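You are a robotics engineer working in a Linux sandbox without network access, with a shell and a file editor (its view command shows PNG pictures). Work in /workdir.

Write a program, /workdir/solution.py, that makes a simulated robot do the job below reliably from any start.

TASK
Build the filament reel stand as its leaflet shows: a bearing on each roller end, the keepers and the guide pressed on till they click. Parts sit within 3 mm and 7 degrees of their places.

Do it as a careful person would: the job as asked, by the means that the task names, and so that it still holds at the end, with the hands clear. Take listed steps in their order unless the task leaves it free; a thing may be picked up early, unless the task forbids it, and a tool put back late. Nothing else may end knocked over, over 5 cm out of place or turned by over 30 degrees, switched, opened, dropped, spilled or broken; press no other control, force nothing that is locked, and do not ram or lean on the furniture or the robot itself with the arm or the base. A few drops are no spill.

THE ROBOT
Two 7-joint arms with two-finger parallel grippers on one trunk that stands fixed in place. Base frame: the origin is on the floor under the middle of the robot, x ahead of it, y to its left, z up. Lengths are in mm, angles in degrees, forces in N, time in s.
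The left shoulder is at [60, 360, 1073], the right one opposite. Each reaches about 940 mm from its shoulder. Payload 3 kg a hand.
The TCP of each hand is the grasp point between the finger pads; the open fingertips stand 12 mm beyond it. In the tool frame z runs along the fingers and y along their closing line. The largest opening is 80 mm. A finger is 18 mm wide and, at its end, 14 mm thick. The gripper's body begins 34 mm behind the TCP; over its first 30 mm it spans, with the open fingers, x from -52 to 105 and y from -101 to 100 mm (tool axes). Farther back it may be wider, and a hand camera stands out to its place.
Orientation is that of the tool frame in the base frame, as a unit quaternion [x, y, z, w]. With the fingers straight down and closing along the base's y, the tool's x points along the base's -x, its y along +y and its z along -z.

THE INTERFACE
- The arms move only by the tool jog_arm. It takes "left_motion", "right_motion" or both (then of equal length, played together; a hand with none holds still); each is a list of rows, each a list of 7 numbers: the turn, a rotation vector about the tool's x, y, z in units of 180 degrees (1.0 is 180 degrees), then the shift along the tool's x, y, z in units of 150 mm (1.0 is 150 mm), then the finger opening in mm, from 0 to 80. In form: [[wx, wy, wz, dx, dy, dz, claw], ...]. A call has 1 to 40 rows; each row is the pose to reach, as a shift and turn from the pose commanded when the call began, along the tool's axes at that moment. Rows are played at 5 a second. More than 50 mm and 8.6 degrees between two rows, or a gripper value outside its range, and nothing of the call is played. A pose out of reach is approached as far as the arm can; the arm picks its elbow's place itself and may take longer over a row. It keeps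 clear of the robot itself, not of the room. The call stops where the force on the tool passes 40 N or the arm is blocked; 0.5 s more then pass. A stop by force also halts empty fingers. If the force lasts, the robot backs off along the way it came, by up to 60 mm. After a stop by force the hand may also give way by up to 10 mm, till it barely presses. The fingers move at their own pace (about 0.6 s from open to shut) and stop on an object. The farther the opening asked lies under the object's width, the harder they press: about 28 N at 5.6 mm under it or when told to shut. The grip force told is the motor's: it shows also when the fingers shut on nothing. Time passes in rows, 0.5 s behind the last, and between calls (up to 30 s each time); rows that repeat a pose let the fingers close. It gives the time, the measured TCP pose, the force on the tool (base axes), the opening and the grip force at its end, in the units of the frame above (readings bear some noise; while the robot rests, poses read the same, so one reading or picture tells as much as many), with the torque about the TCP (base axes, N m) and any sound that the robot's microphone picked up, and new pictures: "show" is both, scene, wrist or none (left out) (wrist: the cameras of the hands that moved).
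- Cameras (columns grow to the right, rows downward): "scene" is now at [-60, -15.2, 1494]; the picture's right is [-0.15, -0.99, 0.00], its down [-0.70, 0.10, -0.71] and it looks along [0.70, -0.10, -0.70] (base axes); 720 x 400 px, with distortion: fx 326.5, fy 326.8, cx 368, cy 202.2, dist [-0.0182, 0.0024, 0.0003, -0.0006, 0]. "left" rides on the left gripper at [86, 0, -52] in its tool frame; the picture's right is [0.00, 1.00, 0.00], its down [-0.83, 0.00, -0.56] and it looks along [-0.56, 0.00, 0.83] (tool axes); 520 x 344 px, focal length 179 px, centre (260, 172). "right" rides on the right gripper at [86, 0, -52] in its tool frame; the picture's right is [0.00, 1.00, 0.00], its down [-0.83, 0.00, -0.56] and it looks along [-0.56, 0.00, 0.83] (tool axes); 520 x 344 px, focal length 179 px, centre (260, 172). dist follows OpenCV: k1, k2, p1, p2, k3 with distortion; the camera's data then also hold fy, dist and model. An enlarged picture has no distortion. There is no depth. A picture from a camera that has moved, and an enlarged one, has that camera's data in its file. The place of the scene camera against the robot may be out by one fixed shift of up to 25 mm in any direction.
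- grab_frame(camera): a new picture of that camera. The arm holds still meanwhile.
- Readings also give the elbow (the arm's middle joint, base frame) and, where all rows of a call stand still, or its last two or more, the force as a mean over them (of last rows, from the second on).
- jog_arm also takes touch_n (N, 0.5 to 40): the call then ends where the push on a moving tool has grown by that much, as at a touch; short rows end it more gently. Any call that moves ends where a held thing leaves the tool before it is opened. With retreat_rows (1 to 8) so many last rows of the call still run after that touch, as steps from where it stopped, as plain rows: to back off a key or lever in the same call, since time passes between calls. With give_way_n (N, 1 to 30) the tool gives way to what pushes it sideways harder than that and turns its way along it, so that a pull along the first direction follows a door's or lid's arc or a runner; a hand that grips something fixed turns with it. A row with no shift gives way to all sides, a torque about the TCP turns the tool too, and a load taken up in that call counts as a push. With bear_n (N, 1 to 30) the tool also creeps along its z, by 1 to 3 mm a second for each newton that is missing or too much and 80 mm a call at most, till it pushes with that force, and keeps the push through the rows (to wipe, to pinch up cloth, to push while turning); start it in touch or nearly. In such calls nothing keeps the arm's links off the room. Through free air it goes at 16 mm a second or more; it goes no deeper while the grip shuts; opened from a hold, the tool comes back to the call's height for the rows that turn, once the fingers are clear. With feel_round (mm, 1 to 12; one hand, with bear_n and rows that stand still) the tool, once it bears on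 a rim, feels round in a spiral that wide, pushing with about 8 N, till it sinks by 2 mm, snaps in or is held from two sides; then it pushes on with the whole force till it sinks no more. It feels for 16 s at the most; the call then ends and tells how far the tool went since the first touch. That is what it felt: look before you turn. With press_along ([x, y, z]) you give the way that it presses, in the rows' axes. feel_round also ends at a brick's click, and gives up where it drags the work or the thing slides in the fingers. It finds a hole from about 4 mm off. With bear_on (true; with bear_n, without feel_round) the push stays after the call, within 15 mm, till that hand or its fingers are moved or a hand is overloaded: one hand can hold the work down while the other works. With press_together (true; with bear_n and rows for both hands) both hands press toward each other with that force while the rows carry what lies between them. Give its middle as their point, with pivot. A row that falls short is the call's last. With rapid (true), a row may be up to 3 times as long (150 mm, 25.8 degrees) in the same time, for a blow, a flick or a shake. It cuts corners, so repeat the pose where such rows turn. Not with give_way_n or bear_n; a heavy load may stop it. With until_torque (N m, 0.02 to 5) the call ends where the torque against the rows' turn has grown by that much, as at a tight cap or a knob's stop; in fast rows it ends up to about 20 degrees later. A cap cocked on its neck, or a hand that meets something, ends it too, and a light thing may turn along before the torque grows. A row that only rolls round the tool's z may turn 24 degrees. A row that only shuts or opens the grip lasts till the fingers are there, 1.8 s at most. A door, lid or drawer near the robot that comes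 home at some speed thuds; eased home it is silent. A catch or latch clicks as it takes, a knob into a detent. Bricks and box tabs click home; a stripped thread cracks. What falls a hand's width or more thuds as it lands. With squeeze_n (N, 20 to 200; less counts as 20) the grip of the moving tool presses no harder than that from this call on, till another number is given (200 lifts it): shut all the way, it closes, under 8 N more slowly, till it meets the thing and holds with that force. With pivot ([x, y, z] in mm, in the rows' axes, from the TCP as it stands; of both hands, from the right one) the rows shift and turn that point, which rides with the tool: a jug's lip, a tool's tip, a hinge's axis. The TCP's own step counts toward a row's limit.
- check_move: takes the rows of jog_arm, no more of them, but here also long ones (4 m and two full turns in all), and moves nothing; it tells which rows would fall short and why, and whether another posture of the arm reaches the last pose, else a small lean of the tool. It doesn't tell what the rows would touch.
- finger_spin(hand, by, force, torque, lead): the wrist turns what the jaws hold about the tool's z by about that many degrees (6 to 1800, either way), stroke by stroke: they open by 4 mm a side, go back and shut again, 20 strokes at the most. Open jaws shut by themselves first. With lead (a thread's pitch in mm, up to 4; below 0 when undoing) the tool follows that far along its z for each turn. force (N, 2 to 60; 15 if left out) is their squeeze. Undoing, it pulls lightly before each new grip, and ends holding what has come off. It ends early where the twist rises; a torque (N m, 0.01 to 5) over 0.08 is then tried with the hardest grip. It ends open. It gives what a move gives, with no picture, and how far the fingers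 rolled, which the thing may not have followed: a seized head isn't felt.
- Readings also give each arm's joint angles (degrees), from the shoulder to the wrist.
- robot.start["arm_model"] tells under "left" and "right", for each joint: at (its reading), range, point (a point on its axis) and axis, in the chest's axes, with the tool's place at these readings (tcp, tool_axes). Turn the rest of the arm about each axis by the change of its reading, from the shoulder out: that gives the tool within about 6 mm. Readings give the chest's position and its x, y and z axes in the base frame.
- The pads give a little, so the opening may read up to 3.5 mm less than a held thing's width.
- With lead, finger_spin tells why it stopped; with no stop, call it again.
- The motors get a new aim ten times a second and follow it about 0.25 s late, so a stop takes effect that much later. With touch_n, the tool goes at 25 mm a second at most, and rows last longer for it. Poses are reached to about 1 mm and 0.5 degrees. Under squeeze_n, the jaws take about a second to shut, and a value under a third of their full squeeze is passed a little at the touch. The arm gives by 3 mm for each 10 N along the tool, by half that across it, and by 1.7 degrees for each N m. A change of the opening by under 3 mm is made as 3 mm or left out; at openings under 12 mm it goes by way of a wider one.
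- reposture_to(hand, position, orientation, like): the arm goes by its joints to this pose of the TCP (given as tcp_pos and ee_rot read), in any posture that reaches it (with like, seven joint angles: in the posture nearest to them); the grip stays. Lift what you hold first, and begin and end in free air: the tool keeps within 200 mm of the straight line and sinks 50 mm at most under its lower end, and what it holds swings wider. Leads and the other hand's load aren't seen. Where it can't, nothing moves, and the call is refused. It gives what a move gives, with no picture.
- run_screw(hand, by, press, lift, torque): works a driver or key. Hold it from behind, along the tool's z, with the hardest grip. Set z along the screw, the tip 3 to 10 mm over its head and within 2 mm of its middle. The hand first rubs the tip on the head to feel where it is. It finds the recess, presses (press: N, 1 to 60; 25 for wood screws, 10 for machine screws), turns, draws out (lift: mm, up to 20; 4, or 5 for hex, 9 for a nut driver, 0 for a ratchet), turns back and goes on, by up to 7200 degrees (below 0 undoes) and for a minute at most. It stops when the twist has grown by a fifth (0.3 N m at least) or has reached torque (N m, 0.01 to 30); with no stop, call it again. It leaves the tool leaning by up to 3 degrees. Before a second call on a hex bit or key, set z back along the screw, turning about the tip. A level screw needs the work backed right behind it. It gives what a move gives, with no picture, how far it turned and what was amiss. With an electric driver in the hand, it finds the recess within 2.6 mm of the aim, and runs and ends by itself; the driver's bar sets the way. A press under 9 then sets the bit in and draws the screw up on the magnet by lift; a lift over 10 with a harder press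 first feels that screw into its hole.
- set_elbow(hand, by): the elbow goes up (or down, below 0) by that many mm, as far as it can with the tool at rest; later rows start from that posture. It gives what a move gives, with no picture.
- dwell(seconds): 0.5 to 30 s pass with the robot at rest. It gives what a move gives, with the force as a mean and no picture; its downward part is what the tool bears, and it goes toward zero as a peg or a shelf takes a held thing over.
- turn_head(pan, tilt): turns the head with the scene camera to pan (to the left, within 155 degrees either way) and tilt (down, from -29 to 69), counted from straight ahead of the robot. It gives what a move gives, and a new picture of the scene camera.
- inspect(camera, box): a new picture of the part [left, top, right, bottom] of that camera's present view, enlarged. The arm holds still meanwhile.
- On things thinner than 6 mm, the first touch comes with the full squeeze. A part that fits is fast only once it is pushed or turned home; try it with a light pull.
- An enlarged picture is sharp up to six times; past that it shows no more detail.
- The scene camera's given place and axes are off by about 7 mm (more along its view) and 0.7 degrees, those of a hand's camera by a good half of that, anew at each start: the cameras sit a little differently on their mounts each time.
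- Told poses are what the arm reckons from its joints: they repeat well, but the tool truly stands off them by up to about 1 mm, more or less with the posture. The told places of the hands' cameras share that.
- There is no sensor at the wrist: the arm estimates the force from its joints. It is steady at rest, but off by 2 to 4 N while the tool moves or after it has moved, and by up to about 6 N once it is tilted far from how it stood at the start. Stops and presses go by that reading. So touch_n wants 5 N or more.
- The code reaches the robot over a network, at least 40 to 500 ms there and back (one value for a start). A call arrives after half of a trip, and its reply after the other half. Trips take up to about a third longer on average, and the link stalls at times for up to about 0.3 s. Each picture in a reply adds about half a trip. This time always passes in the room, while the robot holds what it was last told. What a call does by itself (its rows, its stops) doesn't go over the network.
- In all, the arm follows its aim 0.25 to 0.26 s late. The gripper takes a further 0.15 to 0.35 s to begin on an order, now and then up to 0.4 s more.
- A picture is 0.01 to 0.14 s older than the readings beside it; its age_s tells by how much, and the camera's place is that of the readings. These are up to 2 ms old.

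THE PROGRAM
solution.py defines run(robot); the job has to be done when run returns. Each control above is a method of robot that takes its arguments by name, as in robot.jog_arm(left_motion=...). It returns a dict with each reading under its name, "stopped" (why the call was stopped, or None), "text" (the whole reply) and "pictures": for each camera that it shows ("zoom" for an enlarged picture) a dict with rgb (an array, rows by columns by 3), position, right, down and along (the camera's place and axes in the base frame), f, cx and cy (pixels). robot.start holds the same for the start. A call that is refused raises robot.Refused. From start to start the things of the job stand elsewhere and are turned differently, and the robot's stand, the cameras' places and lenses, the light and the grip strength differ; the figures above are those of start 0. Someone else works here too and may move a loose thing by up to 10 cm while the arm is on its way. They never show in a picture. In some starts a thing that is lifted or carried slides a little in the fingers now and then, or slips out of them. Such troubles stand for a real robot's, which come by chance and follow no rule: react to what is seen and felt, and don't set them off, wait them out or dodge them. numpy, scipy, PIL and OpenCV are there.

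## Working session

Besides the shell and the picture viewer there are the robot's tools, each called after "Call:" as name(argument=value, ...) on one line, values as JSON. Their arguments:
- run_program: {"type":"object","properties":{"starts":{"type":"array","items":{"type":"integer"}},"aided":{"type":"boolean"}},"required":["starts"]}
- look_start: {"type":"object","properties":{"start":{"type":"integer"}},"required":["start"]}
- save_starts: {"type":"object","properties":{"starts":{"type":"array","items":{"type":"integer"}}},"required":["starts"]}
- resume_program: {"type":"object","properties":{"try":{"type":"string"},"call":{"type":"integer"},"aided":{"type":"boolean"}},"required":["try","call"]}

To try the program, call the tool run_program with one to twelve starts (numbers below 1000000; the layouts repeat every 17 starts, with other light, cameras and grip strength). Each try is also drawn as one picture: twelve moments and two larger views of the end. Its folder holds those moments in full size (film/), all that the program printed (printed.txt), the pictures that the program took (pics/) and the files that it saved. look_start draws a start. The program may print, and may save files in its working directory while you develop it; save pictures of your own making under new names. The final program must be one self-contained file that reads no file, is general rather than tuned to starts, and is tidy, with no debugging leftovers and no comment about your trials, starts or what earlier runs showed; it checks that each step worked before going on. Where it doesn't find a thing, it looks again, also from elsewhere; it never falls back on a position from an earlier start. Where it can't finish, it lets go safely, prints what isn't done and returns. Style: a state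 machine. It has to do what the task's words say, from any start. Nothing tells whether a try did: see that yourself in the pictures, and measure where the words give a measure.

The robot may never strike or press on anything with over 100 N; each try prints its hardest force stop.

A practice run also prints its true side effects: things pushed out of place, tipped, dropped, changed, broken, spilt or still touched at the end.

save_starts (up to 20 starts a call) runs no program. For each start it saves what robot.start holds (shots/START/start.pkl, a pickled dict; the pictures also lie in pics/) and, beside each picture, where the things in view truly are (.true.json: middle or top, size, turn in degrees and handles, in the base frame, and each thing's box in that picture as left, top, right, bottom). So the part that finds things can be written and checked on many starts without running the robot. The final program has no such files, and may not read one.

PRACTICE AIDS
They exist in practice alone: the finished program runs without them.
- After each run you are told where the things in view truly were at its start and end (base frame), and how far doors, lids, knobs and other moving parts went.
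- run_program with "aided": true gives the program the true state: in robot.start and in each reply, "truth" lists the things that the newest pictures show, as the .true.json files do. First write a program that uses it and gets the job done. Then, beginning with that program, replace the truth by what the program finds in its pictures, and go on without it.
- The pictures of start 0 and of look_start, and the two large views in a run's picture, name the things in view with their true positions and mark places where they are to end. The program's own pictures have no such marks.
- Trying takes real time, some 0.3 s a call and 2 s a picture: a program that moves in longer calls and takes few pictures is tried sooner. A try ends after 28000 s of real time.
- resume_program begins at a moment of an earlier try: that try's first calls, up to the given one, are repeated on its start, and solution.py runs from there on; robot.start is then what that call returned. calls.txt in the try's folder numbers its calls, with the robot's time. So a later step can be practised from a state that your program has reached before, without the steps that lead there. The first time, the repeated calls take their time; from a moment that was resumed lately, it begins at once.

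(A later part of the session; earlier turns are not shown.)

```bash
cd /workdir; cat src/g_room.py src/h_find.py
```

```text
# ---------------------------------------------------------------- what stands on the table

@dataclass(eq=False)
class Thing:
    """A part or a board. A fitted part also has its seat, in the base's frame."""
    kind: Kind
    pose: np.ndarray
    seat: np.ndarray = None
    lost: bool = False

    @property
    def solid(self):
        return self.kind.shape, self.pose

    @property
    def cloud(self):
        return apply(self.pose, self.kind.shape.cloud)

    @property
    def corners(self):
        return apply(self.pose, self.kind.shape.corners)

    @property
    def middle(self):
        return apply(self.pose, self.kind.shape.middle)


def level_match(own, seen):
    """The level pose that best lays the points own (x, y) on seen, and the worst miss."""
    own, seen = np.array(own) @ (1, 1j), np.array(seen) @ (1, 1j)
    angle = np.angle(np.vdot(own - own.mean(), seen - seen.mean()))
    offsets = seen - own * np.exp(1j * angle)
    pose = shift(offsets.mean().real, offsets.mean().imag, TABLE) @ turn(z=np.degrees(angle))
    return pose, np.abs(offsets - offsets.mean()).max()


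class Room:
    """The things found so far, the table's edges, and the leaflet that stands behind the kit."""

    MAP = np.dstack([*np.mgrid[440:1120:5, -760:520:5], np.full((136, 256), TABLE)])
    LEAFLET_LEAN = 0.32
    LEFT_END = 380

    def __init__(self, near_view, far_view):
        """Takes the table's edges from one overview, and the leaflet's foot from another."""
        self.things, self.last_seen, self.failures = [], {}, collections.Counter()
        x, y = self.MAP[:, 0, 0], self.MAP[0, :, 1]
        rows, columns = (x > 570) & (x < 850), np.abs(y + 100) < 350
        self.wood = np.median(near_view.read(near_view.tints, self.MAP[np.outer(rows, columns)]), 0)
        wooden = self.table_top(near_view)
        self.front = np.median(x[wooden.argmax(0)][columns])
        self.right = np.median(y[wooden.argmax(1)][rows])
        broad = grown(grown(~self.table_top(far_view), -9), 9)
        broad &= np.outer(x > 800, y > self.right + 20)
        paper = grown(broad & self.mapped(far_view, "plain"), -1)
        paper[-1] = True
        feet, aside = x[paper.argmax(0)] - 8, np.abs(y - y[:, None])
        self.back = (feet + np.maximum(0.4 * aside, 2 * aside - 70)).min(1)
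        self.leaflet = np.vstack([level(np.c_[self.back + self.LEAFLET_LEAN * z, y][::2], TABLE + z)
                                  for z in range(0, 280, 10)])

    def mapped(self, view, colour):
        painted = view.painted(colour, self.wood) & ~view.silhouette(view.covers, 4)
        return view.frames(self.MAP) & view.read(painted, self.MAP)

    def table_top(self, view):
        return blobs(grown(grown(self.mapped(view, "wood"), -1), 1), 0)[0]

    def on_table(self, points, margin=0.0):
        x, y = points[..., 0], points[..., 1]
        back = np.interp(y, self.MAP[0, :, 1], self.back)
        inside = (x > self.front + margin) & (x < back - margin) & (y > self.right + margin)
        return inside & (y < self.LEFT_END)

    def of_kind(self, kind):
        return [thing for thing in self.things if thing.kind is kind]

    def loose(self, kind):
        return [thing for thing in self.of_kind(kind) if thing.seat is None]

    def others(self, thing):
        return [other for other in self.things if other is not thing]

    def missing(self):
        return [kind for kind, count in COUNTS.items() if len(self.of_kind(kind)) < count]

    def forget(self, thing):
        self.things, self.last_seen[thing.kind] = self.others(thing), thing.pose

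    def adopt(self, thing):
        """Takes in a part that was found. One that clicks counts as fitted only by its click."""
        if thing.kind is BASE:
            thing.seat = turn()
        elif not thing.kind.clicks:
            for seat, twin in itertools.product(self.free_seats(thing.kind), thing.kind.twins):
                distance, angle = apart(self.base.pose @ seat, thing.pose @ twin)
                if distance < 2.8 and angle < (10 if thing.kind.is_round else 6):
                    thing.seat = seat
        self.things.append(thing)

    @property
    def base(self):
        return self.of_kind(BASE)[0]

    @property
    def stand(self):
        return [thing for thing in self.things if thing.seat is not None]

    def move_stand(self, pose):
        for thing in self.stand:
            thing.pose = pose @ thing.seat

    def next_step(self):
        """The first kind of part that is not yet all fitted, and its free seats."""
        for kind, seats in STEPS:
            free = [seat for seat in seats if not any(t.seat is seat for t in self.things)]
            if free:
                return kind, free
        return None, []

    def free_seats(self, kind):
        due, seats = self.next_step()
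        return seats if kind is due and self.stand else []

    def covers(self, things):
        """What may hide these things."""
        return [other.solid for other in self.things if other.kind.colour and other not in things
                and length(other.middle - things[0].middle) < 220]

    def place_boards(self):
        """Tells where the wooden boards lie from the parts that they carry."""
        for board, perches in PERCHES.items():
            carried = {kind: [t.pose[:2, 3] for t in self.loose(kind)
                              if abs(t.pose[2, 3] - TABLE - kind.perch) < 4] for kind in perches}
            seen = sum(carried.values(), [])
            if len(seen) < min(5, sum(map(len, perches.values()))):
                continue
            orders = [itertools.permutations(perches[kind], len(carried[kind])) for kind in perches]
            matches = [level_match(sum(order, ()), seen) for order in itertools.product(*orders)]
            pose, miss = min(matches, key=lambda match: match[1])
            if miss < 10:
                self.things = [t for t in self.things if t.kind is not board] + [Thing(board, pose)]


# ---------------------------------------------------------------- finding the parts

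def postures(kind, turns):
    """The part in these turns, at all headings that look different."""
    for lying in turns:
        for yaw in np.arange(0, 360, 7.5 if length(kind.size) > 100 else 22.5):
            pose = turn(z=yaw) @ lying
            if yaw and (kind.is_round and lying[2, 2] > 0.9
                        or any(np.allclose(pose, lying @ twin) for twin in kind.twins)):
                break
            yield pose


def usual_postures(kind):
    return [shift(z=TABLE + kind.perch) @ pose if kind.perch else kind.lying(pose)
            for pose in postures(kind, kind.stances[:1])]


def any_postures(kind):
    return [kind.lying(pose, TABLE + floor) for floor in (0, 10, 22, 42)
            for pose in postures(kind, kind.stances[:1] + kind.tumbles)]


@functools.cache
def lookalikes(kind):
    """The turns of a part that leave its bulk about where it was."""
    cloud, found = kind.shape.cloud, [turn()]
    about, tree = shift(*cloud.mean(0)), cKDTree(cloud)
    for step in Rotation.create_group("O").as_rotvec(degrees=True)[:0 if kind.is_round else None]:
        flip = about @ turn(*step) @ inverse(about)
        if (tree.query(apply(flip, cloud))[0].mean() < 3.2
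                and all(apart(flip, known @ twin)[1] > 1 for known in found for twin in kind.twins)):
            found.append(flip)
    return found


def guesses(kind, views, masks, tried):
    """The few poses in which a part lies best within the masks and along the pictures' edges."""
    softs = [cv2.blur(mask.astype(np.float32), (5, 5)) for mask in masks]
    inside = views[0].hull(views[0].grid[masks[0]])
    pitch = max(2, int(np.sqrt(inside.sum() * len(views) / 450)))
    pixels = views[0].grid[::pitch, ::pitch][inside[::pitch, ::pitch]]
    filled = []
    for posture in tried:
        middle = apply(posture, kind.shape.middle)
        offsets = views[0].on_level(pixels, middle[2]) - middle
        skins = offsets[:, None] + apply(posture, kind.shape.skin)
        fills = np.mean([view.read(soft, skins).mean(1) for view, soft in zip(views, softs)], 0)
        best = np.argsort(-fills)[:60]
        filled.append((fills[best], offsets[best], posture))
    rated = []
    for fills, offsets, posture in sorted(filled, key=lambda entry: -entry[0][0])[:40 * len(views)]:
        poses = np.array([shift(*offset) @ posture for offset in offsets])
        outlines = [Outline(view, kind.shape, poses[0], (), 50) for view in views]
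        if fills[0] > 0.4 and all(outline.pixel_length > 30 for outline in outlines):
            merits = fills - 0.7 * np.mean([o.misfits(poses, 2 * pitch + 4) for o in outlines], 0)
            rated.append((merits.max(), poses[merits.argmax()]))
    return [pose for _, pose in sorted(rated, key=lambda pair: -pair[0])[:8]]


def flat_spread(doubt, twist):
    """The spread of a thing that keeps its height and its level."""
    return doubt, doubt, 0.1, 0.1, 0.1, twist


def unexplained(room, view, colour):
    """The pixels of this colour on the table that belong to no known part."""
    known = [thing.solid for thing in room.things
             if thing.kind.colour == colour or thing.kind.colour and colour == "plain"]
    mask = view.painted(colour, room.wood) & ~view.silhouette(known + view.covers, view.focal / 90)
    if colour == "plain":
        mask &= ~grown(view.painted("blue", room.wood), 2)
    height = TABLE if colour == "plain" else TABLE + 15
    return mask & room.on_table(view.on_level(view.grid, height), 4)


def patches(room, overview, colour, near):
    """The unexplained patches of a colour, as pixels; large ones and those near a place first."""
    found = [overview.grid[patch]
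             for patch in blobs(grown(unexplained(room, overview, colour), 1), 20)]
    return sorted(found, key=lambda pixels: length(
        overview.on_level(pixels.mean(0), TABLE)[:2] - near[:2]) - len(pixels) / 3)


def spot(room, kind, views, points, hints=()):
    """The part of this kind that lies among these points, or None.

    One view finds a part that stands as usual; two find it however it lies.
    """
    masks = [unexplained(room, view, kind.colour)
             & grown(view.hull(view.pixels(points)), view.focal / 70) for view in views]
    masks, place = [grown(grown(mask, -1), 1) for mask in masks], points.mean(0)
    paints = [grown(view.painted(kind.colour, room.wood), 1) for view in views]
    covers = room.covers([Thing(kind, shift(*place))])
    area = masks[0].sum() * (length(place - views[0].eye) / views[0].focal) ** 2
    tried = usual_postures(kind) if len(views) == 1 else any_postures(kind)
    starts = list(hints)
    if area > 0.5 * np.prod(np.sort(kind.size)[::2]):
        starts += guesses(kind, views, masks, tried)

    def rated(guess):
        if len(views) == 1:
            spread, frame, effort = flat_spread(3, 450 / length(kind.size)), None, 1500
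        else:
            arms = np.hypot(np.roll(kind.size, 1), np.roll(kind.size, 2))
            spread, effort = (2.5, 2.5, 2.5, *np.clip(300 / arms, 4, 12)), 6000
            frame = guess @ shift(*kind.shape.middle)
        fit = Fit([(view, kind.shape) for view in views], guess, spread, frame, covers, effort)
        thing, skin = Thing(kind, fit.pose), apply(fit.pose, kind.shape.skin)
        fill = np.concatenate([view.read(paint, skin[view.shows(skin, covers)])
                               for view, paint in zip(views, paints)] + [[0, 0]]).mean()
        share = np.mean([view.silhouette([thing.solid])[mask].sum() / (mask.sum() + 200)
                         for view, mask in zip(views, masks)])
        fits_in = thing.cloud[:, 2].min() > TABLE - 5 and all(
            length(other.middle - thing.middle) > 6 for other in room.of_kind(kind))
        note("~spot " + kind.name, fit, fill, share)
        return (fit.score + 0.5 * (fill + share)) * (fits_in and fill > 0.5), fit.score, thing

    ratings = [rated(guess) for guess in starts]
    if ratings and len(views) > 1:
        best = max(ratings, key=lambda rating: rating[0])[2]
        ratings += [rated(best.pose @ flip) for flip in lookalikes(kind)]
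    total, score, thing = max(ratings, key=lambda rating: rating[0], default=(0, 0, None))
    note("spot " + kind.name, total, score, *([thing.middle, thing.pose[2, :3]] if thing else []))
    return thing if score > 0.5 and total > 1.2 else None


def settle(thing):
    """Takes a part that lies all but flat on a side, or all but on the table, to lie quite so."""
    up = max([*thing.pose[:3, :3].T, *-thing.pose[:3, :3].T], key=lambda axis: axis[2])
    about = shift(*thing.middle)
    flat = about @ turn(*np.degrees(np.cross(up, UP))) @ inverse(about) @ thing.pose
    if length(apply(flat, thing.kind.shape.cloud) - thing.cloud).max() < 1.2 + thing.kind.size.max() / 150:
        thing.pose = flat
    if thing.cloud[:, 2].min() < TABLE + 2.5:
        thing.pose = thing.kind.lying(thing.pose)


def search(room, hand, overview):
    """Looks closely at the unexplained patches of an overview for parts that stand as usual."""
    for colour in ("blue", "orange", "plain"):
        for pixels in patches(room, overview, colour, WORKPLACE)[:16]:
            kinds = [kind for kind in room.missing() if kind.colour == colour]
            if not kinds:
                break
            points = overview.on_level(pixels, TABLE)
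            view = hand.look(points)
            for kind in kinds:
                while kind in room.missing() and (thing := spot(room, kind, [view], points)):
                    room.adopt(thing)
    room.place_boards()


def next_lead(room, overview, examined):
    """A missing kind, points not yet examined where it may be, and poses to try there; or None."""
    for kind in room.missing():
        last = room.last_seen.get(kind, shift(*WORKPLACE))
        seats = [room.base.pose @ seat for seat in room.free_seats(kind)]
        leads = [np.vstack([overview.on_level(pixels, TABLE + z) for z in (0, 30)])
                 for pixels in patches(room, overview, kind.colour, place_of(last))[:7]]
        leads[1:1] = [Thing(kind, seat).cloud for seat in seats if length((seat - last)[:2, 3]) < 60]
        for points in leads:
            middle, area = points.mean(0), cKDTree(points[:, :2])
            if all(other is not kind or length(place - middle) > 12 for other, place in examined):
                examined.append((kind, middle))
                return kind, points, [pose for pose in [last, *seats]
                                      if area.query(Thing(kind, pose).middle[:2])[0] < 25]
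    return None


def forget_moved(room, overview):
    """Drops the loose parts that the overview does not show where they were."""
    for thing in [thing for thing in room.things if thing.lost]:
        room.forget(thing)
    for thing in [thing for thing in room.things if thing.kind.colour and thing.seat is None]:
        skin = apply(thing.pose, thing.kind.shape.skin)
        skin = skin[overview.shows(skin, room.covers([thing]))]
        painted = grown(overview.painted(thing.kind.colour, room.wood), 2)
        if len(skin) > 15 and overview.read(painted, skin).mean() < 0.75:
            note("forgets " + thing.kind.name, overview.read(painted, skin).mean())
            room.forget(thing)


def locate(room, hand, thing):
    """Corrects the pose of a loose part from close by; tells whether it is still there."""
    kind, covers, about = thing.kind, room.covers([thing]), shift(*thing.middle)
    view = hand.look(thing.corners, margin=14)
    spread = flat_spread(3, 250 / length(np.ptp(thing.corners, axis=0)[:2]).clip(38))
    poses = [thing.pose @ flip for flip in lookalikes(kind)]
    fit = max((Fit([(view, kind.shape)], pose, spread, about, covers, 5000)
               for pose in poses if np.allclose(pose[2, :3], thing.pose[2, :3], atol=0.03)),
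              key=lambda fit: fit.merit)
    note("locate " + kind.name, fit)
    thing.lost = fit.merit < 0.5
    thing.pose = thing.pose if thing.lost else fit.pose
    return not thing.lost


def fit_stand(room, views, parts, doubt, centre):
    """The base's pose as these parts of the stand show it near the centre, or None."""
    shape = Group([(part.kind.shape, part.seat) for part in parts])
    fit = Fit([(view, shape) for view in views], levelled(room.base.pose, TABLE),
              (doubt, doubt, 0.35, 0.15, 0.15, doubt / 2.5), shift(*centre), room.covers(parts),
              1500 * int(doubt))
    note("stand", fit)
    return fit.pose if fit.merit > 0.42 else None


def locate_stand(room, hand, view=None):
    """Finds the stand again; tells whether it is about where it was."""
    before, centre = room.base.pose, room.base.middle
    pose = fit_stand(room, [view or hand.look(room.base.corners, 14)], room.stand, 4, centre)
    if pose is None:
        rough = fit_stand(room, [hand.overview()], room.stand, 40, centre)
        if rough is not None:
            room.move_stand(rough)
            view = hand.look(room.base.corners, 14)
            pose = fit_stand(room, [view], room.stand, 4, room.base.middle)
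    room.move_stand(before if pose is None else pose)
    room.base.lost = pose is None and len(room.stand) == 1
    return pose is not None and max(apart(before, pose)) < 8


def fit_load(room, hand, view):
    """Corrects how the held part sits between the fingers; tells whether it was seen there."""
    load = hand.load
    if load.grasp.by_corner:
        shape, frame = SEAL, load.thing.pose
        spreads = [(2, 2, 0.01, 0.01, 0.01, 0.01)]
    else:
        shape, frame = load.thing.kind.shape, hand.pose
        spreads = [(1, 0.3, 0.7, 0.2, 1.2, 0.2), (5, 0.3, 4, 0.3, 12, 0.3), (3, 1, 3, 8, 4, 8)]
        if load.grasp.on_edges:
            spreads[0] = (1, 0.4, 0.8, 3, 1.2, 3)
    best = None
    for spread in spreads:
        if not best or best.merit < 0.7:
            fit = Fit([(view, shape)], load.thing.pose, spread, frame, room.covers([load.thing]))
            best = fit if not best or fit.merit > best.merit + 0.05 else best
    note("load " + load.thing.kind.name, best)
    if best.merit > 0.42:
        load.hold, load.thing.pose = inverse(hand.pose) @ best.pose, best.pose
    return best.merit > 0.42


def check_load(room, hand, view):
    if not fit_load(room, hand, view):
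        raise Setback(f"the {hand.load.thing.kind.name} is not seen in the fingers")


def confirm_seat(room, hand, thing, seat):
    """Looks whether a part that was let go sits in its seat. One that has clicked does."""
    kind, thing.pose = thing.kind, room.base.pose @ seat
    eye = place_of(hand.pose @ hand.mount)
    view = hand.look(thing.corners, margin=3000 / length(thing.middle - eye))
    base = fit_stand(room, [view], room.stand, 3, thing.middle)
    goal, sights = thing.pose if base is None else base @ seat, [(view, kind.shape)]
    fit = Fit(sights, goal, (0.6, 0.6, 0.4, 1, 1, 1), None, room.covers([thing]), 2000)
    if fit.score < 0.55:
        wide = Fit(sights, goal, (3, 3, 4, 6, 6, 4), None, room.covers([thing]))
        fit = wide if wide.merit > max(0.55, fit.merit + 0.15) else fit
    note("sits " + kind.name, fit)
    distance, angle = apart(goal, fit.pose)
    thing.lost = not (kind.clicks or fit.score > 0.42 and distance < 2.8 and angle < 6)
    thing.seat = None if thing.lost else seat
    return not thing.lost
```

```bash
cd /workdir; cat src/i_plan.py
```

```text
# ---------------------------------------------------------------- planning grasps and paths

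SPARE_OPENING = 11
BASE_RIM = BASE.shape.cloud[BASE.shape.cloud[:, 2] < 3][::2]
SIGHT_LINE = np.linspace((80, 0, -48), (15, 0, -4), 14)
DETOURS = [(0, 0), (35, 0), (50, 0.3), (90, 0.6), (130, 0.9)]


def box_gaps(points, boxes):
    """The distance from each point to each (low, high) box."""
    outside = np.abs(points[:, None] - np.mean(boxes, 1)) - np.ptp(boxes, axis=1) / 2
    return length(np.maximum(outside, 0))


@functools.cache
def spares_palm(kind, grasp):
    return box_gaps(apply(inverse(grasp.pose), kind.shape.cloud), PALM).min() > 1


class Obstacles:
    """Some things and the fixed surroundings. Gaps to them are told less a safety margin."""

    def __init__(self, room, things, with_leaflet=True):
        self.room, self.wall = room, room.right - 22
        self.points = np.vstack([room.leaflet] * with_leaflet + [thing.cloud for thing in things])
        self.tree = cKDTree(self.points, balanced_tree=False)
        self.plan_view = cKDTree(self.points[:, :2], balanced_tree=False)

    def gap(self, points, radius=0.0):
        nearest = self.tree.query(points, distance_upper_bound=radius + 40)[0].min()
        return min(nearest, points[:, 1].min() - self.wall, points[:, 2].min() - TABLE) - radius

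    def clearance(self, points, margin):
        """The room round these points, seen from above; none within a margin of the table's rim."""
        if not self.room.on_table(points, margin).all():
            return -1.0
        return min(40.0, self.plan_view.query(points[:, :2], distance_upper_bound=40)[0].min())

    def hand_gap(self, tool, opening, must_see=False):
        """The room round the hand, and round the camera's line of sight to the fingertips."""
        boxes = np.vstack([finger_boxes(opening), PALM])
        margins = np.r_[[1.0] * 6, [3.5] * len(PALM)]
        middles, halves = boxes.mean(1), np.ptp(boxes, axis=1) / 2
        lowest = (apply(tool, middles) - halves @ np.abs(tool[:3, :3]).T).min(0)
        gap = min(lowest[1] - self.wall - 5, 4 * (lowest[2] - TABLE - 0.8), 30)
        if must_see:
            gap = min(gap, self.gap(apply(tool, SIGHT_LINE), 8))
        if gap < 0:
            return gap
        local = apply(inverse(tool), self.points)
        local = local[(np.abs(local - (26, 0, -74)) < (110, 133, 116)).all(1)]
        return (box_gaps(local, boxes) - margins).min(initial=gap)

    def arm_gap(self, chain, joints):
        tool, points, axes = chain.forward(joints)
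        balls = [points[i] + side * axes[i] for i in (3, 5) for side in (-65, 0, 65)]
        balls += [(points[3] + points[5]) / 2, apply(tool, (0, 0, -205))]
        return self.gap(np.array(balls), 68)


def surroundings(room, but=None):
    """The obstacles that do not belong to the stand."""
    return Obstacles(room, [thing for thing in room.others(but) if thing.seat is None])


@dataclass
class Reach:
    """A way to have the tool on a part: grip is its pose there, taken from this twin's grasp."""
    twin: np.ndarray
    grip: np.ndarray
    joints: np.ndarray
    cost: float


@dataclass
class Plan:
    """A part goes to its seat or to a spot on the table, or it is slid along a path."""
    hand: Hand
    thing: Thing
    grasp: Grasp
    pick: Reach
    place: Reach = None
    seat: np.ndarray = None
    spot: np.ndarray = None
    path: list = None

    @property
    def tool(self):
        return self.thing.pose @ self.pick.grip

    @property
    def cost(self):
        cost = self.grasp.cost + self.pick.cost
        if self.place:
            cost += self.place.cost + np.abs(self.place.joints - self.pick.joints)[:6].max() / 120
        return cost


def posture_for(hand, tool, obstacles):
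    """The easiest joints for a pose of the tool, and their cost."""
    best = None, np.inf
    for swivel in (0, -25, 25, -50, 50):
        if abs(swivel) / 50 >= best[1]:
            break
        joints = hand.chain.solve(tool, swivel)
        slack = hand.chain.slack(joints)
        if slack > 5 and (gap := obstacles.arm_gap(hand.chain, joints)) > 0:
            cost = abs(swivel) / 50 + max(0, 16 - slack) / 4 + max(0, 25 - gap) / 10
            best = min(best, (joints, cost), key=lambda option: option[1])
    return best


def points_down(tool, grasp):
    return tool[2, 2] < -0.3 and abs(tool[2, 1]) < (0.1 if grasp.by_corner else 0.52)


def best_reach(hand, obstacles, kind, pose, grasp, tips=(), offsets=((0, 0, 0),)):
    """The easiest way to a part at this pose that is free at all the offsets, or None."""
    options, best = [], None
    for twin, (tipped, tip) in itertools.product(kind.twins, enumerate([turn(), *tips])):
        tool = pose @ twin @ tip @ grasp.pose
        if points_down(tool, grasp):
            cost = 7 * abs(tool[2, 1]) + angle_between(tool[:3, 2], -UP) / 30 + 0.7 * bool(tipped)
            options.append((cost, twin, tool))
    for cost, twin, tool in sorted(options, key=lambda option: option[0]):
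        if best and cost > best.cost - 0.2:
            break
        gap = min(obstacles.hand_gap(shift(*offset) @ tool, grasp.width + SPARE_OPENING,
                                     must_see=kind is BEARING and grasp.seats)
                  for offset in offsets)
        cost += max(0, 5 - gap) / 3
        if gap > 0 and not (best and cost > best.cost):
            joints, strain = posture_for(hand, tool, obstacles)
            if cost + strain < (best.cost if best else np.inf):
                best = Reach(twin, inverse(pose) @ tool, joints, cost + strain)
    return best


def picks(room, hands, things, seating=True):
    """All ways to pick up one of these things, the easiest first."""
    plans = []
    for thing in things:
        obstacles, kind = Obstacles(room, room.others(thing)), thing.kind
        grasps = [grasp for grasp in kind.grasps if spares_palm(kind, grasp)
                  and (grasp.seats or not seating)
                  and (abs(thing.pose[2, 2]) > 0.985 or not grasp.by_corner)]
        for hand, grasp in itertools.product(hands, grasps):
            pick = best_reach(hand, obstacles, kind, thing.pose, grasp, grasp.tips, (0 * UP, 20 * UP))
            if pick:
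                pick.cost += room.failures[grasp] + room.failures[hand, kind]
                plans.append(Plan(hand, thing, grasp, pick))
    return sorted(plans, key=lambda plan: plan.cost)


def as_held(hand):
    """The pick that the hand has already made."""
    grasp = replace(hand.load.grasp, pose=inverse(hand.load.hold))
    return Plan(hand, hand.load.thing, grasp, Reach(turn(), grasp.pose, hand.joints, 0.0))


def run_up(kind, seat):
    """The offsets from a seat at which the hand has to be free: bearings come from the side."""
    return [out * seat[:3, 2] for out in ((9, 18, 27) if kind is BEARING else (0,))]


def plan_seating(room, options, seats):
    """The easiest way from one of these picks straight to a seat; of cheeks, the awkward one's."""
    best = {}
    for thing in dict.fromkeys(plan.thing for plan in options):
        obstacles = Obstacles(room, room.others(thing))
        for plan, seat in itertools.product([p for p in options if p.thing is thing], seats):
            if thing in best and plan.cost > best[thing].cost:
                break
            pose = room.base.pose @ seat
            place = best_reach(plan.hand, obstacles, thing.kind, pose, plan.grasp,
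                               offsets=run_up(thing.kind, pose))
            whole = replace(plan, place=place, seat=seat)
            if place and whole.cost <= best.get(thing, whole).cost:
                best[thing] = whole
    choose = max if options and options[0].thing.kind is CHEEK else min
    return choose(best.values(), key=lambda plan: plan.cost, default=None)


def free_spots(obstacles, kind, stance):
    """Poses in which a part can stand on the table, each with its cost, the best first."""
    rated, places = [], level(np.mgrid[550:830:20, -420:280:25].reshape(2, -1).T, 0)
    for yaw in [0] if kind.is_round and stance[2, 2] > 0.99 else range(0, 360, 30):
        pose = kind.lying(turn(z=yaw) @ stance @ shift(*-kind.shape.middle))
        outline = apply(pose, kind.shape.cloud)
        outline = outline[np.unique(outline[:, :2] // 10, axis=0, return_index=True)[1]]
        clearances = np.array([obstacles.clearance(outline + place, 25) for place in places])
        costs = length((places - WORKPLACE) * (1, 0.5, 0)) / 60 + (40 - clearances) / 7
        costs[clearances < 9] = np.inf
        while costs.min() < np.inf:
            best = places[costs.argmin()]
            rated.append((costs.min(), shift(*best) @ pose))
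            costs[length(places - best) < 45] = np.inf
    return sorted(rated, key=lambda pair: pair[0])


def set_downs(room, options, stance):
    """Ways to stand the part of these picks on a free spot in this stance."""
    kind, obstacles = options[0].thing.kind, Obstacles(room, room.others(options[0].thing))
    options = [plan for plan in options if any(
        points_down(stance @ twin @ plan.grasp.pose, plan.grasp) for twin in kind.twins)]
    options.sort(key=lambda plan: plan.cost + 6 * (stance @ plan.grasp.pose)[2, 2])
    spots = free_spots(obstacles, kind, stance) if options else []
    for plan, (cost, spot) in itertools.product(options[:10], spots[:60]):
        if place := best_reach(plan.hand, obstacles, kind, spot, plan.grasp):
            yield replace(plan, place=replace(place, cost=place.cost + cost), spot=spot)


def imagined(room, thing, pose):
    """A copy of the room with the thing at this pose, and the thing's copy."""
    room, moved = copy.copy(room), Thing(thing.kind, pose)
    room.things = room.others(thing) + [moved]
    return room, moved


def plan_set_down(room, hands, options, must_serve=False):
    """A way to bring a picked part to a free spot: in its usual stance, on end, or as it lies.

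    The best spots are those that serve: from them the part can go straight to a seat.
    The next best are those where it can at least be taken with a grasp that seats it.
    """
    def rating(plan):
        then, moved = imagined(room, plan.thing, plan.spot)
        repicks = picks(then, hands, [moved])
        onward = plan_seating(then, repicks, room.free_seats(moved.kind))
        return not onward, not repicks, plan.cost + (onward or next(iter(repicks), plan)).cost

    for thing in dict.fromkeys(plan.thing for plan in options):
        own, stances = [plan for plan in options if plan.thing is thing], thing.kind.stances
        for group in (stances[:1], stances[1:], [turn(*turn_of(thing.pose))]):
            plans = [plan for stance in group
                     for plan in itertools.islice(set_downs(room, own, stance), 30)]
            plans.sort(key=lambda plan: plan.cost)
            plan = min(plans[:30 if thing.kind.is_round else 16], key=rating, default=None)
            if plan and not (must_serve and rating(plan)[0]):
                return plan
    return None


def can_follow(plan, tools, obstacles):
    """Whether the arm can take the tool through these poses from its pick."""
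    joints, chain, opening = plan.pick.joints, plan.hand.chain, plan.grasp.width + SPARE_OPENING
    for tool in tools:
        joints = chain.follow(tool, joints)
        if (chain.slack(joints) < 5 or obstacles.hand_gap(tool, opening) < 1
                or obstacles.arm_gap(chain, joints) < 2):
            return False
    return True


def plan_rake(room, hands, thing):
    """A way to slide a part to where it can be picked up, with the fingertips on its top."""
    obstacles, cloud, shape = Obstacles(room, room.others(thing)), thing.cloud, thing.kind.shape
    least, pulls, plans = min(3.0, obstacles.tree.query(cloud)[0].min()) - 0.5, [], []
    for angle in range(0, 360, 15):
        for distance in range(20, 200, 10):
            pull = apply(turn(z=angle), (distance, 0, 0))
            if obstacles.tree.query(cloud[::2] + pull)[0].min() < least:
                break
            stretch = min(length((thing.middle + pull - hand.chain.shoulder)[:2]) for hand in hands)
            if (clearance := obstacles.clearance(cloud[::3] + pull, 10)) > 0:
                pulls.append((max(0, stretch - 750) / 4 - min(clearance, 24) + distance / 10, pull))
    for along in (0, -0.2, 0.2, -0.45, 0.45):
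        point = apply(thing.pose, shape.middle + (along * thing.kind.size[0], 0, 0))
        top = shift(*point[:2], cloud[length((cloud - point)[:, :2]) < 12, 2].max())
        for hand, grasp in itertools.product(hands, TOP.grasps):
            if pick := best_reach(hand, obstacles, TOP, top, grasp):
                pick.grip, pick.cost = inverse(thing.pose) @ top @ pick.grip, pick.cost + 3 * abs(along)
                plans.append(Plan(hand, thing, grasp, pick))
    plans.sort(key=lambda plan: plan.cost)
    for _, pull in sorted(pulls, key=lambda pair: pair[0])[:50]:
        path = line(thing.pose, shift(*pull) @ thing.pose, 15)
        then, moved = imagined(room, thing, path[-1])
        plan = next((p for p in plans if can_follow(p, path @ p.pick.grip, obstacles)), None)
        if plan and (least < 2 or picks(then, hands, [moved], seating=False)):
            return replace(plan, path=path)
    return None


def sliding_paths(start, end):
    """Level paths in short steps: straight there, shifting first, and turning first."""
    step = step_between(start, end)
    for corners in ([], [nudged(start, step * (1, 1, 1, 0, 0, 0))],
                    [nudged(start, step * (0, 0, 0, 1, 1, 1))]):
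        stops = [start, *corners, end]
        yield [pose for a, b in zip(stops, stops[1:]) for pose in line(a, b, 8, 4)]


def plan_drag(room, hands, merit, enough):
    """A way to slide the stand to the nearest pose of enough merit, or else of the most."""
    start, around = room.base.pose, surroundings(room)

    def clearance(pose):
        return around.clearance(apply(pose, BASE_RIM), -10)

    goals = [shift(x, y, start[2, 3]) @ turn(z=yaw) for x in range(588, 790, 22)
             for y in range(-330, 140, 18) for yaw in range(0, 360, 15)]
    goals.sort(key=lambda goal: np.dot(apart(start, goal), (0.01, 0.006)) + 2 * abs(goal[1, 0])
               + length(place_of(goal) - WORKPLACE) / 100)
    topmost = next(parts for kind in (KEEPER, CHEEK, BASE)
                   if (parts := [part for part in room.stand if part.kind is kind]))
    handles = [plan for plan in picks(room, hands, topmost) if abs(plan.tool[2, 1]) < 0.1][:30]
    least, best, most = min(7, clearance(start) - 1), None, merit(start)
    for goal in goals:
        if most < enough and clearance(goal) > 12 and (count := merit(goal)) > most:
            paths = [path for path in sliding_paths(start, goal)
                     if min(map(clearance, path)) > least]
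            for path, plan in itertools.product(paths, handles):
                if can_follow(plan, path[::-2][::-1] @ plan.thing.seat @ plan.pick.grip, around):
                    best, most = replace(plan, path=path), count
                    break
    return best


def plan_drag_into_reach(room, hands, options, seats):
    """A way to slide the stand to where these picks reach as many of the seats as can be."""
    start, around = room.base.pose, surroundings(room)
    own = Obstacles(room, room.stand, with_leaflet=False)

    def ways_to(seat):
        for plan in options[:8]:
            offsets, opening = run_up(plan.thing.kind, seat), plan.grasp.width + SPARE_OPENING
            for tool in seat @ np.array(plan.thing.kind.twins) @ plan.grasp.pose:
                tools = [shift(*offset) @ tool for offset in offsets]
                if points_down(tool, plan.grasp) and own.hand_gap(start @ tools[0], opening) > 0:
                    yield plan.hand, [tool, *tools]

    def seats_in_reach(pose):
        return sum(any(all(around.hand_gap(pose @ tool, 40, must_see) > 4 for tool in tools)
                       and posture_for(hand, pose @ tools[0], around)[1] < 2
                       for hand, tools in ways) for ways in approaches)

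    approaches, must_see = [list(ways_to(seat)) for seat in seats], options[0].thing.kind is BEARING
    return plan_drag(room, hands, seats_in_reach, sum(map(bool, approaches)))


def plan_drag_away(room, hands, part):
    """A way to slide the stand away from a part that it hems in."""
    near = cKDTree(part.cloud)
    return plan_drag(room, hands, lambda pose: near.query(apply(pose, BASE_RIM))[0].min() // 35, 3)


def is_idle(plan):
    """Whether a set-down would leave the part much as it lies."""
    return cKDTree(plan.thing.cloud).query(Thing(plan.thing.kind, plan.spot).cloud)[0].max() < 12


def plans_for(room, hands, parts, seats):
    """Plans that get one of these parts on toward a seat, the most direct first; some are None."""
    options = picks(room, hands, parts)
    yield plan_seating(room, options, seats)
    any_options = picks(room, hands, parts, seating=False)
    if options and not parts[0].kind.is_round:
        yield plan_set_down(room, hands, any_options, must_serve=True)
    if options:
        yield plan_drag_into_reach(room, hands, options, seats)
    if (plan := plan_set_down(room, hands, any_options)) and not is_idle(plan):
        yield plan
    for part in parts:
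        if not any(plan.thing is part for plan in any_options):
            yield plan_rake(room, hands, part)
        yield plan_drag_away(room, hands, part)


def guarding_way(room, plan, tool):
    """The way back from a let-go bearing that is half in its pocket.

    Where there is room, one finger steadies the cheek until the other stands before the bearing.
    """
    out = (room.base.pose @ plan.seat)[:3, 2]
    inward = -np.sign(plan.seat[0, 3]) * room.base.pose[:3, 0]
    pivot = shift(*apply(tool, PAD_CORNER) + 26 * inward)
    swung = pivot @ turn(*6 * np.cross(out, inward)) @ inverse(pivot) @ tool
    aside, back = shift(*7 * inward), shift(*3.8 * out) @ tool
    is_free = can_follow(replace(plan, pick=plan.place), [aside @ swung], surroundings(room, plan.thing))
    return [swung, aside @ swung, aside @ back] if is_free else [back]


def plan_push(room, hands, bearing):
    """A way to have the shut fingertips before a seated bearing's face, or None."""
    obstacles = Obstacles(room, room.things)
    plans = [Plan(hand, bearing, grasp, best_reach(hand, obstacles, FACE, bearing.pose, grasp,
                                                   offsets=run_up(BEARING, bearing.pose)[:2]))
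             for hand, grasp in itertools.product(hands, FACE.grasps)]
    return min((plan for plan in plans if plan.pick), key=lambda plan: plan.cost, default=None)


def plan_look(room, hands, points, dice):
    """A hand, and two poses side by side from which its camera sees these points."""
    around, middle = Obstacles(room, room.things), points.mean(0)
    sample, covers = points[::len(points) // 30 + 1], room.covers([Thing(POST, shift(*middle))])
    options = []
    for yaw, lean in itertools.product(range(0, 360, 45), (0, 20, -20)):
        centre = shift(*middle) @ turn(z=yaw) @ DOWN @ turn(y=lean) @ shift(35, 0, -205)
        stations = [centre @ shift(y=y) for y in (-70, 70)]
        eyes = [place_of(station @ hands[0].mount) for station in stations]
        hidden = sum(Group(covers).hides(eye, sample).mean() for eye in eyes) if covers else 0
        if all(around.hand_gap(tool, 80) > 12 for tool in (centre, *stations)):
            for hand in hands:
                strain = sum(posture_for(hand, station, around)[1] for station in stations)
                cost = strain + 8 * hidden + abs(lean) / 20 + apart(hand.aim, centre)[0] / 400
                options.append((cost + dice.random(), hand, stations))
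    cost, hand, stations = min(options, key=lambda option: option[0], default=(np.inf, None, []))
    return hand, stations if cost < np.inf else []


def lifted(room, hand, tool):
    """The tool's pose, raised until the hand and its load are above everything else."""
    load = hand.load
    points = [box_corners(*box) for box in np.vstack([finger_boxes(hand.opening), PALM])]
    if load:
        points.append(apply(load.hold, load.thing.kind.shape.corners))
    tops = [thing.cloud[:, 2].max() + 15 for thing in room.others(load and load.thing)]
    rise = max([TABLE + 80, *tops]) - apply(tool, np.vstack(points))[:, 2].min()
    return shift(z=max(0, rise)) @ tool


def best_way(room, hand, ends, joints, detours):
    """The poses to swing between instead of these ends, and the posture to swing to."""
    load, chain = hand.load, hand.chain
    obstacles = Obstacles(room, room.others(load and load.thing))

    def gap(joints):
        tool = chain.forward(joints)[0]
        gaps = [obstacles.hand_gap(tool, hand.opening), obstacles.arm_gap(chain, joints)]
        if load:
            gaps.append(obstacles.gap(apply(tool @ load.hold, load.thing.kind.shape.cloud[::3])))
        return min(gaps)

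    ways = []
    for rise, inward in detours:
        vias = [shift(*inward * (WORKPLACE - (60, 0, 0) - place_of(end))[:2], rise) @ end
                for end in ends]
        first, last = chain.follow(vias[0], hand.joints), chain.follow(vias[1], joints)
        if first is not None and chain.slack(last) > 1:
            count = int(np.abs(last - first).max() / 5) + 5
            gaps = [gap(joints) for joints in np.linspace(first, last, count)]
            ways.append((min(gaps), vias, last))
            if min(gaps) > min(16, max(4, gaps[0] - 2), max(4, gaps[-1] - 2)):
                break
    least, vias, last = max(ways, key=lambda way: way[0], default=(0, None, None))
    if least <= 0:
        raise Setback(f"the {hand.side} arm has no free way")
    return vias, last


def travel(room, hand, target, joints=None):
    """Brings the tool to cruising height above the target, clear of everything on the way."""
    if joints is None:
        joints = posture_for(hand, target, Obstacles(room, room.things))[0]
    if joints is None:
        raise Setback(f"the {hand.side} arm has no posture for its goal")
    for lowest in (0, 2, 4):
        ends = [lifted(room, hand, pose) for pose in (hand.aim, target)]
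        vias, last = best_way(room, hand, ends, joints, DETOURS[lowest:])
        hand.through(ends[0], vias[0])
        if np.abs(last - hand.joints).max() < 1.5 or hand.swing(vias[1], last):
            return hand.through(ends[1])
    raise Setback(f"the {hand.side} arm finds no way to its goal")
```

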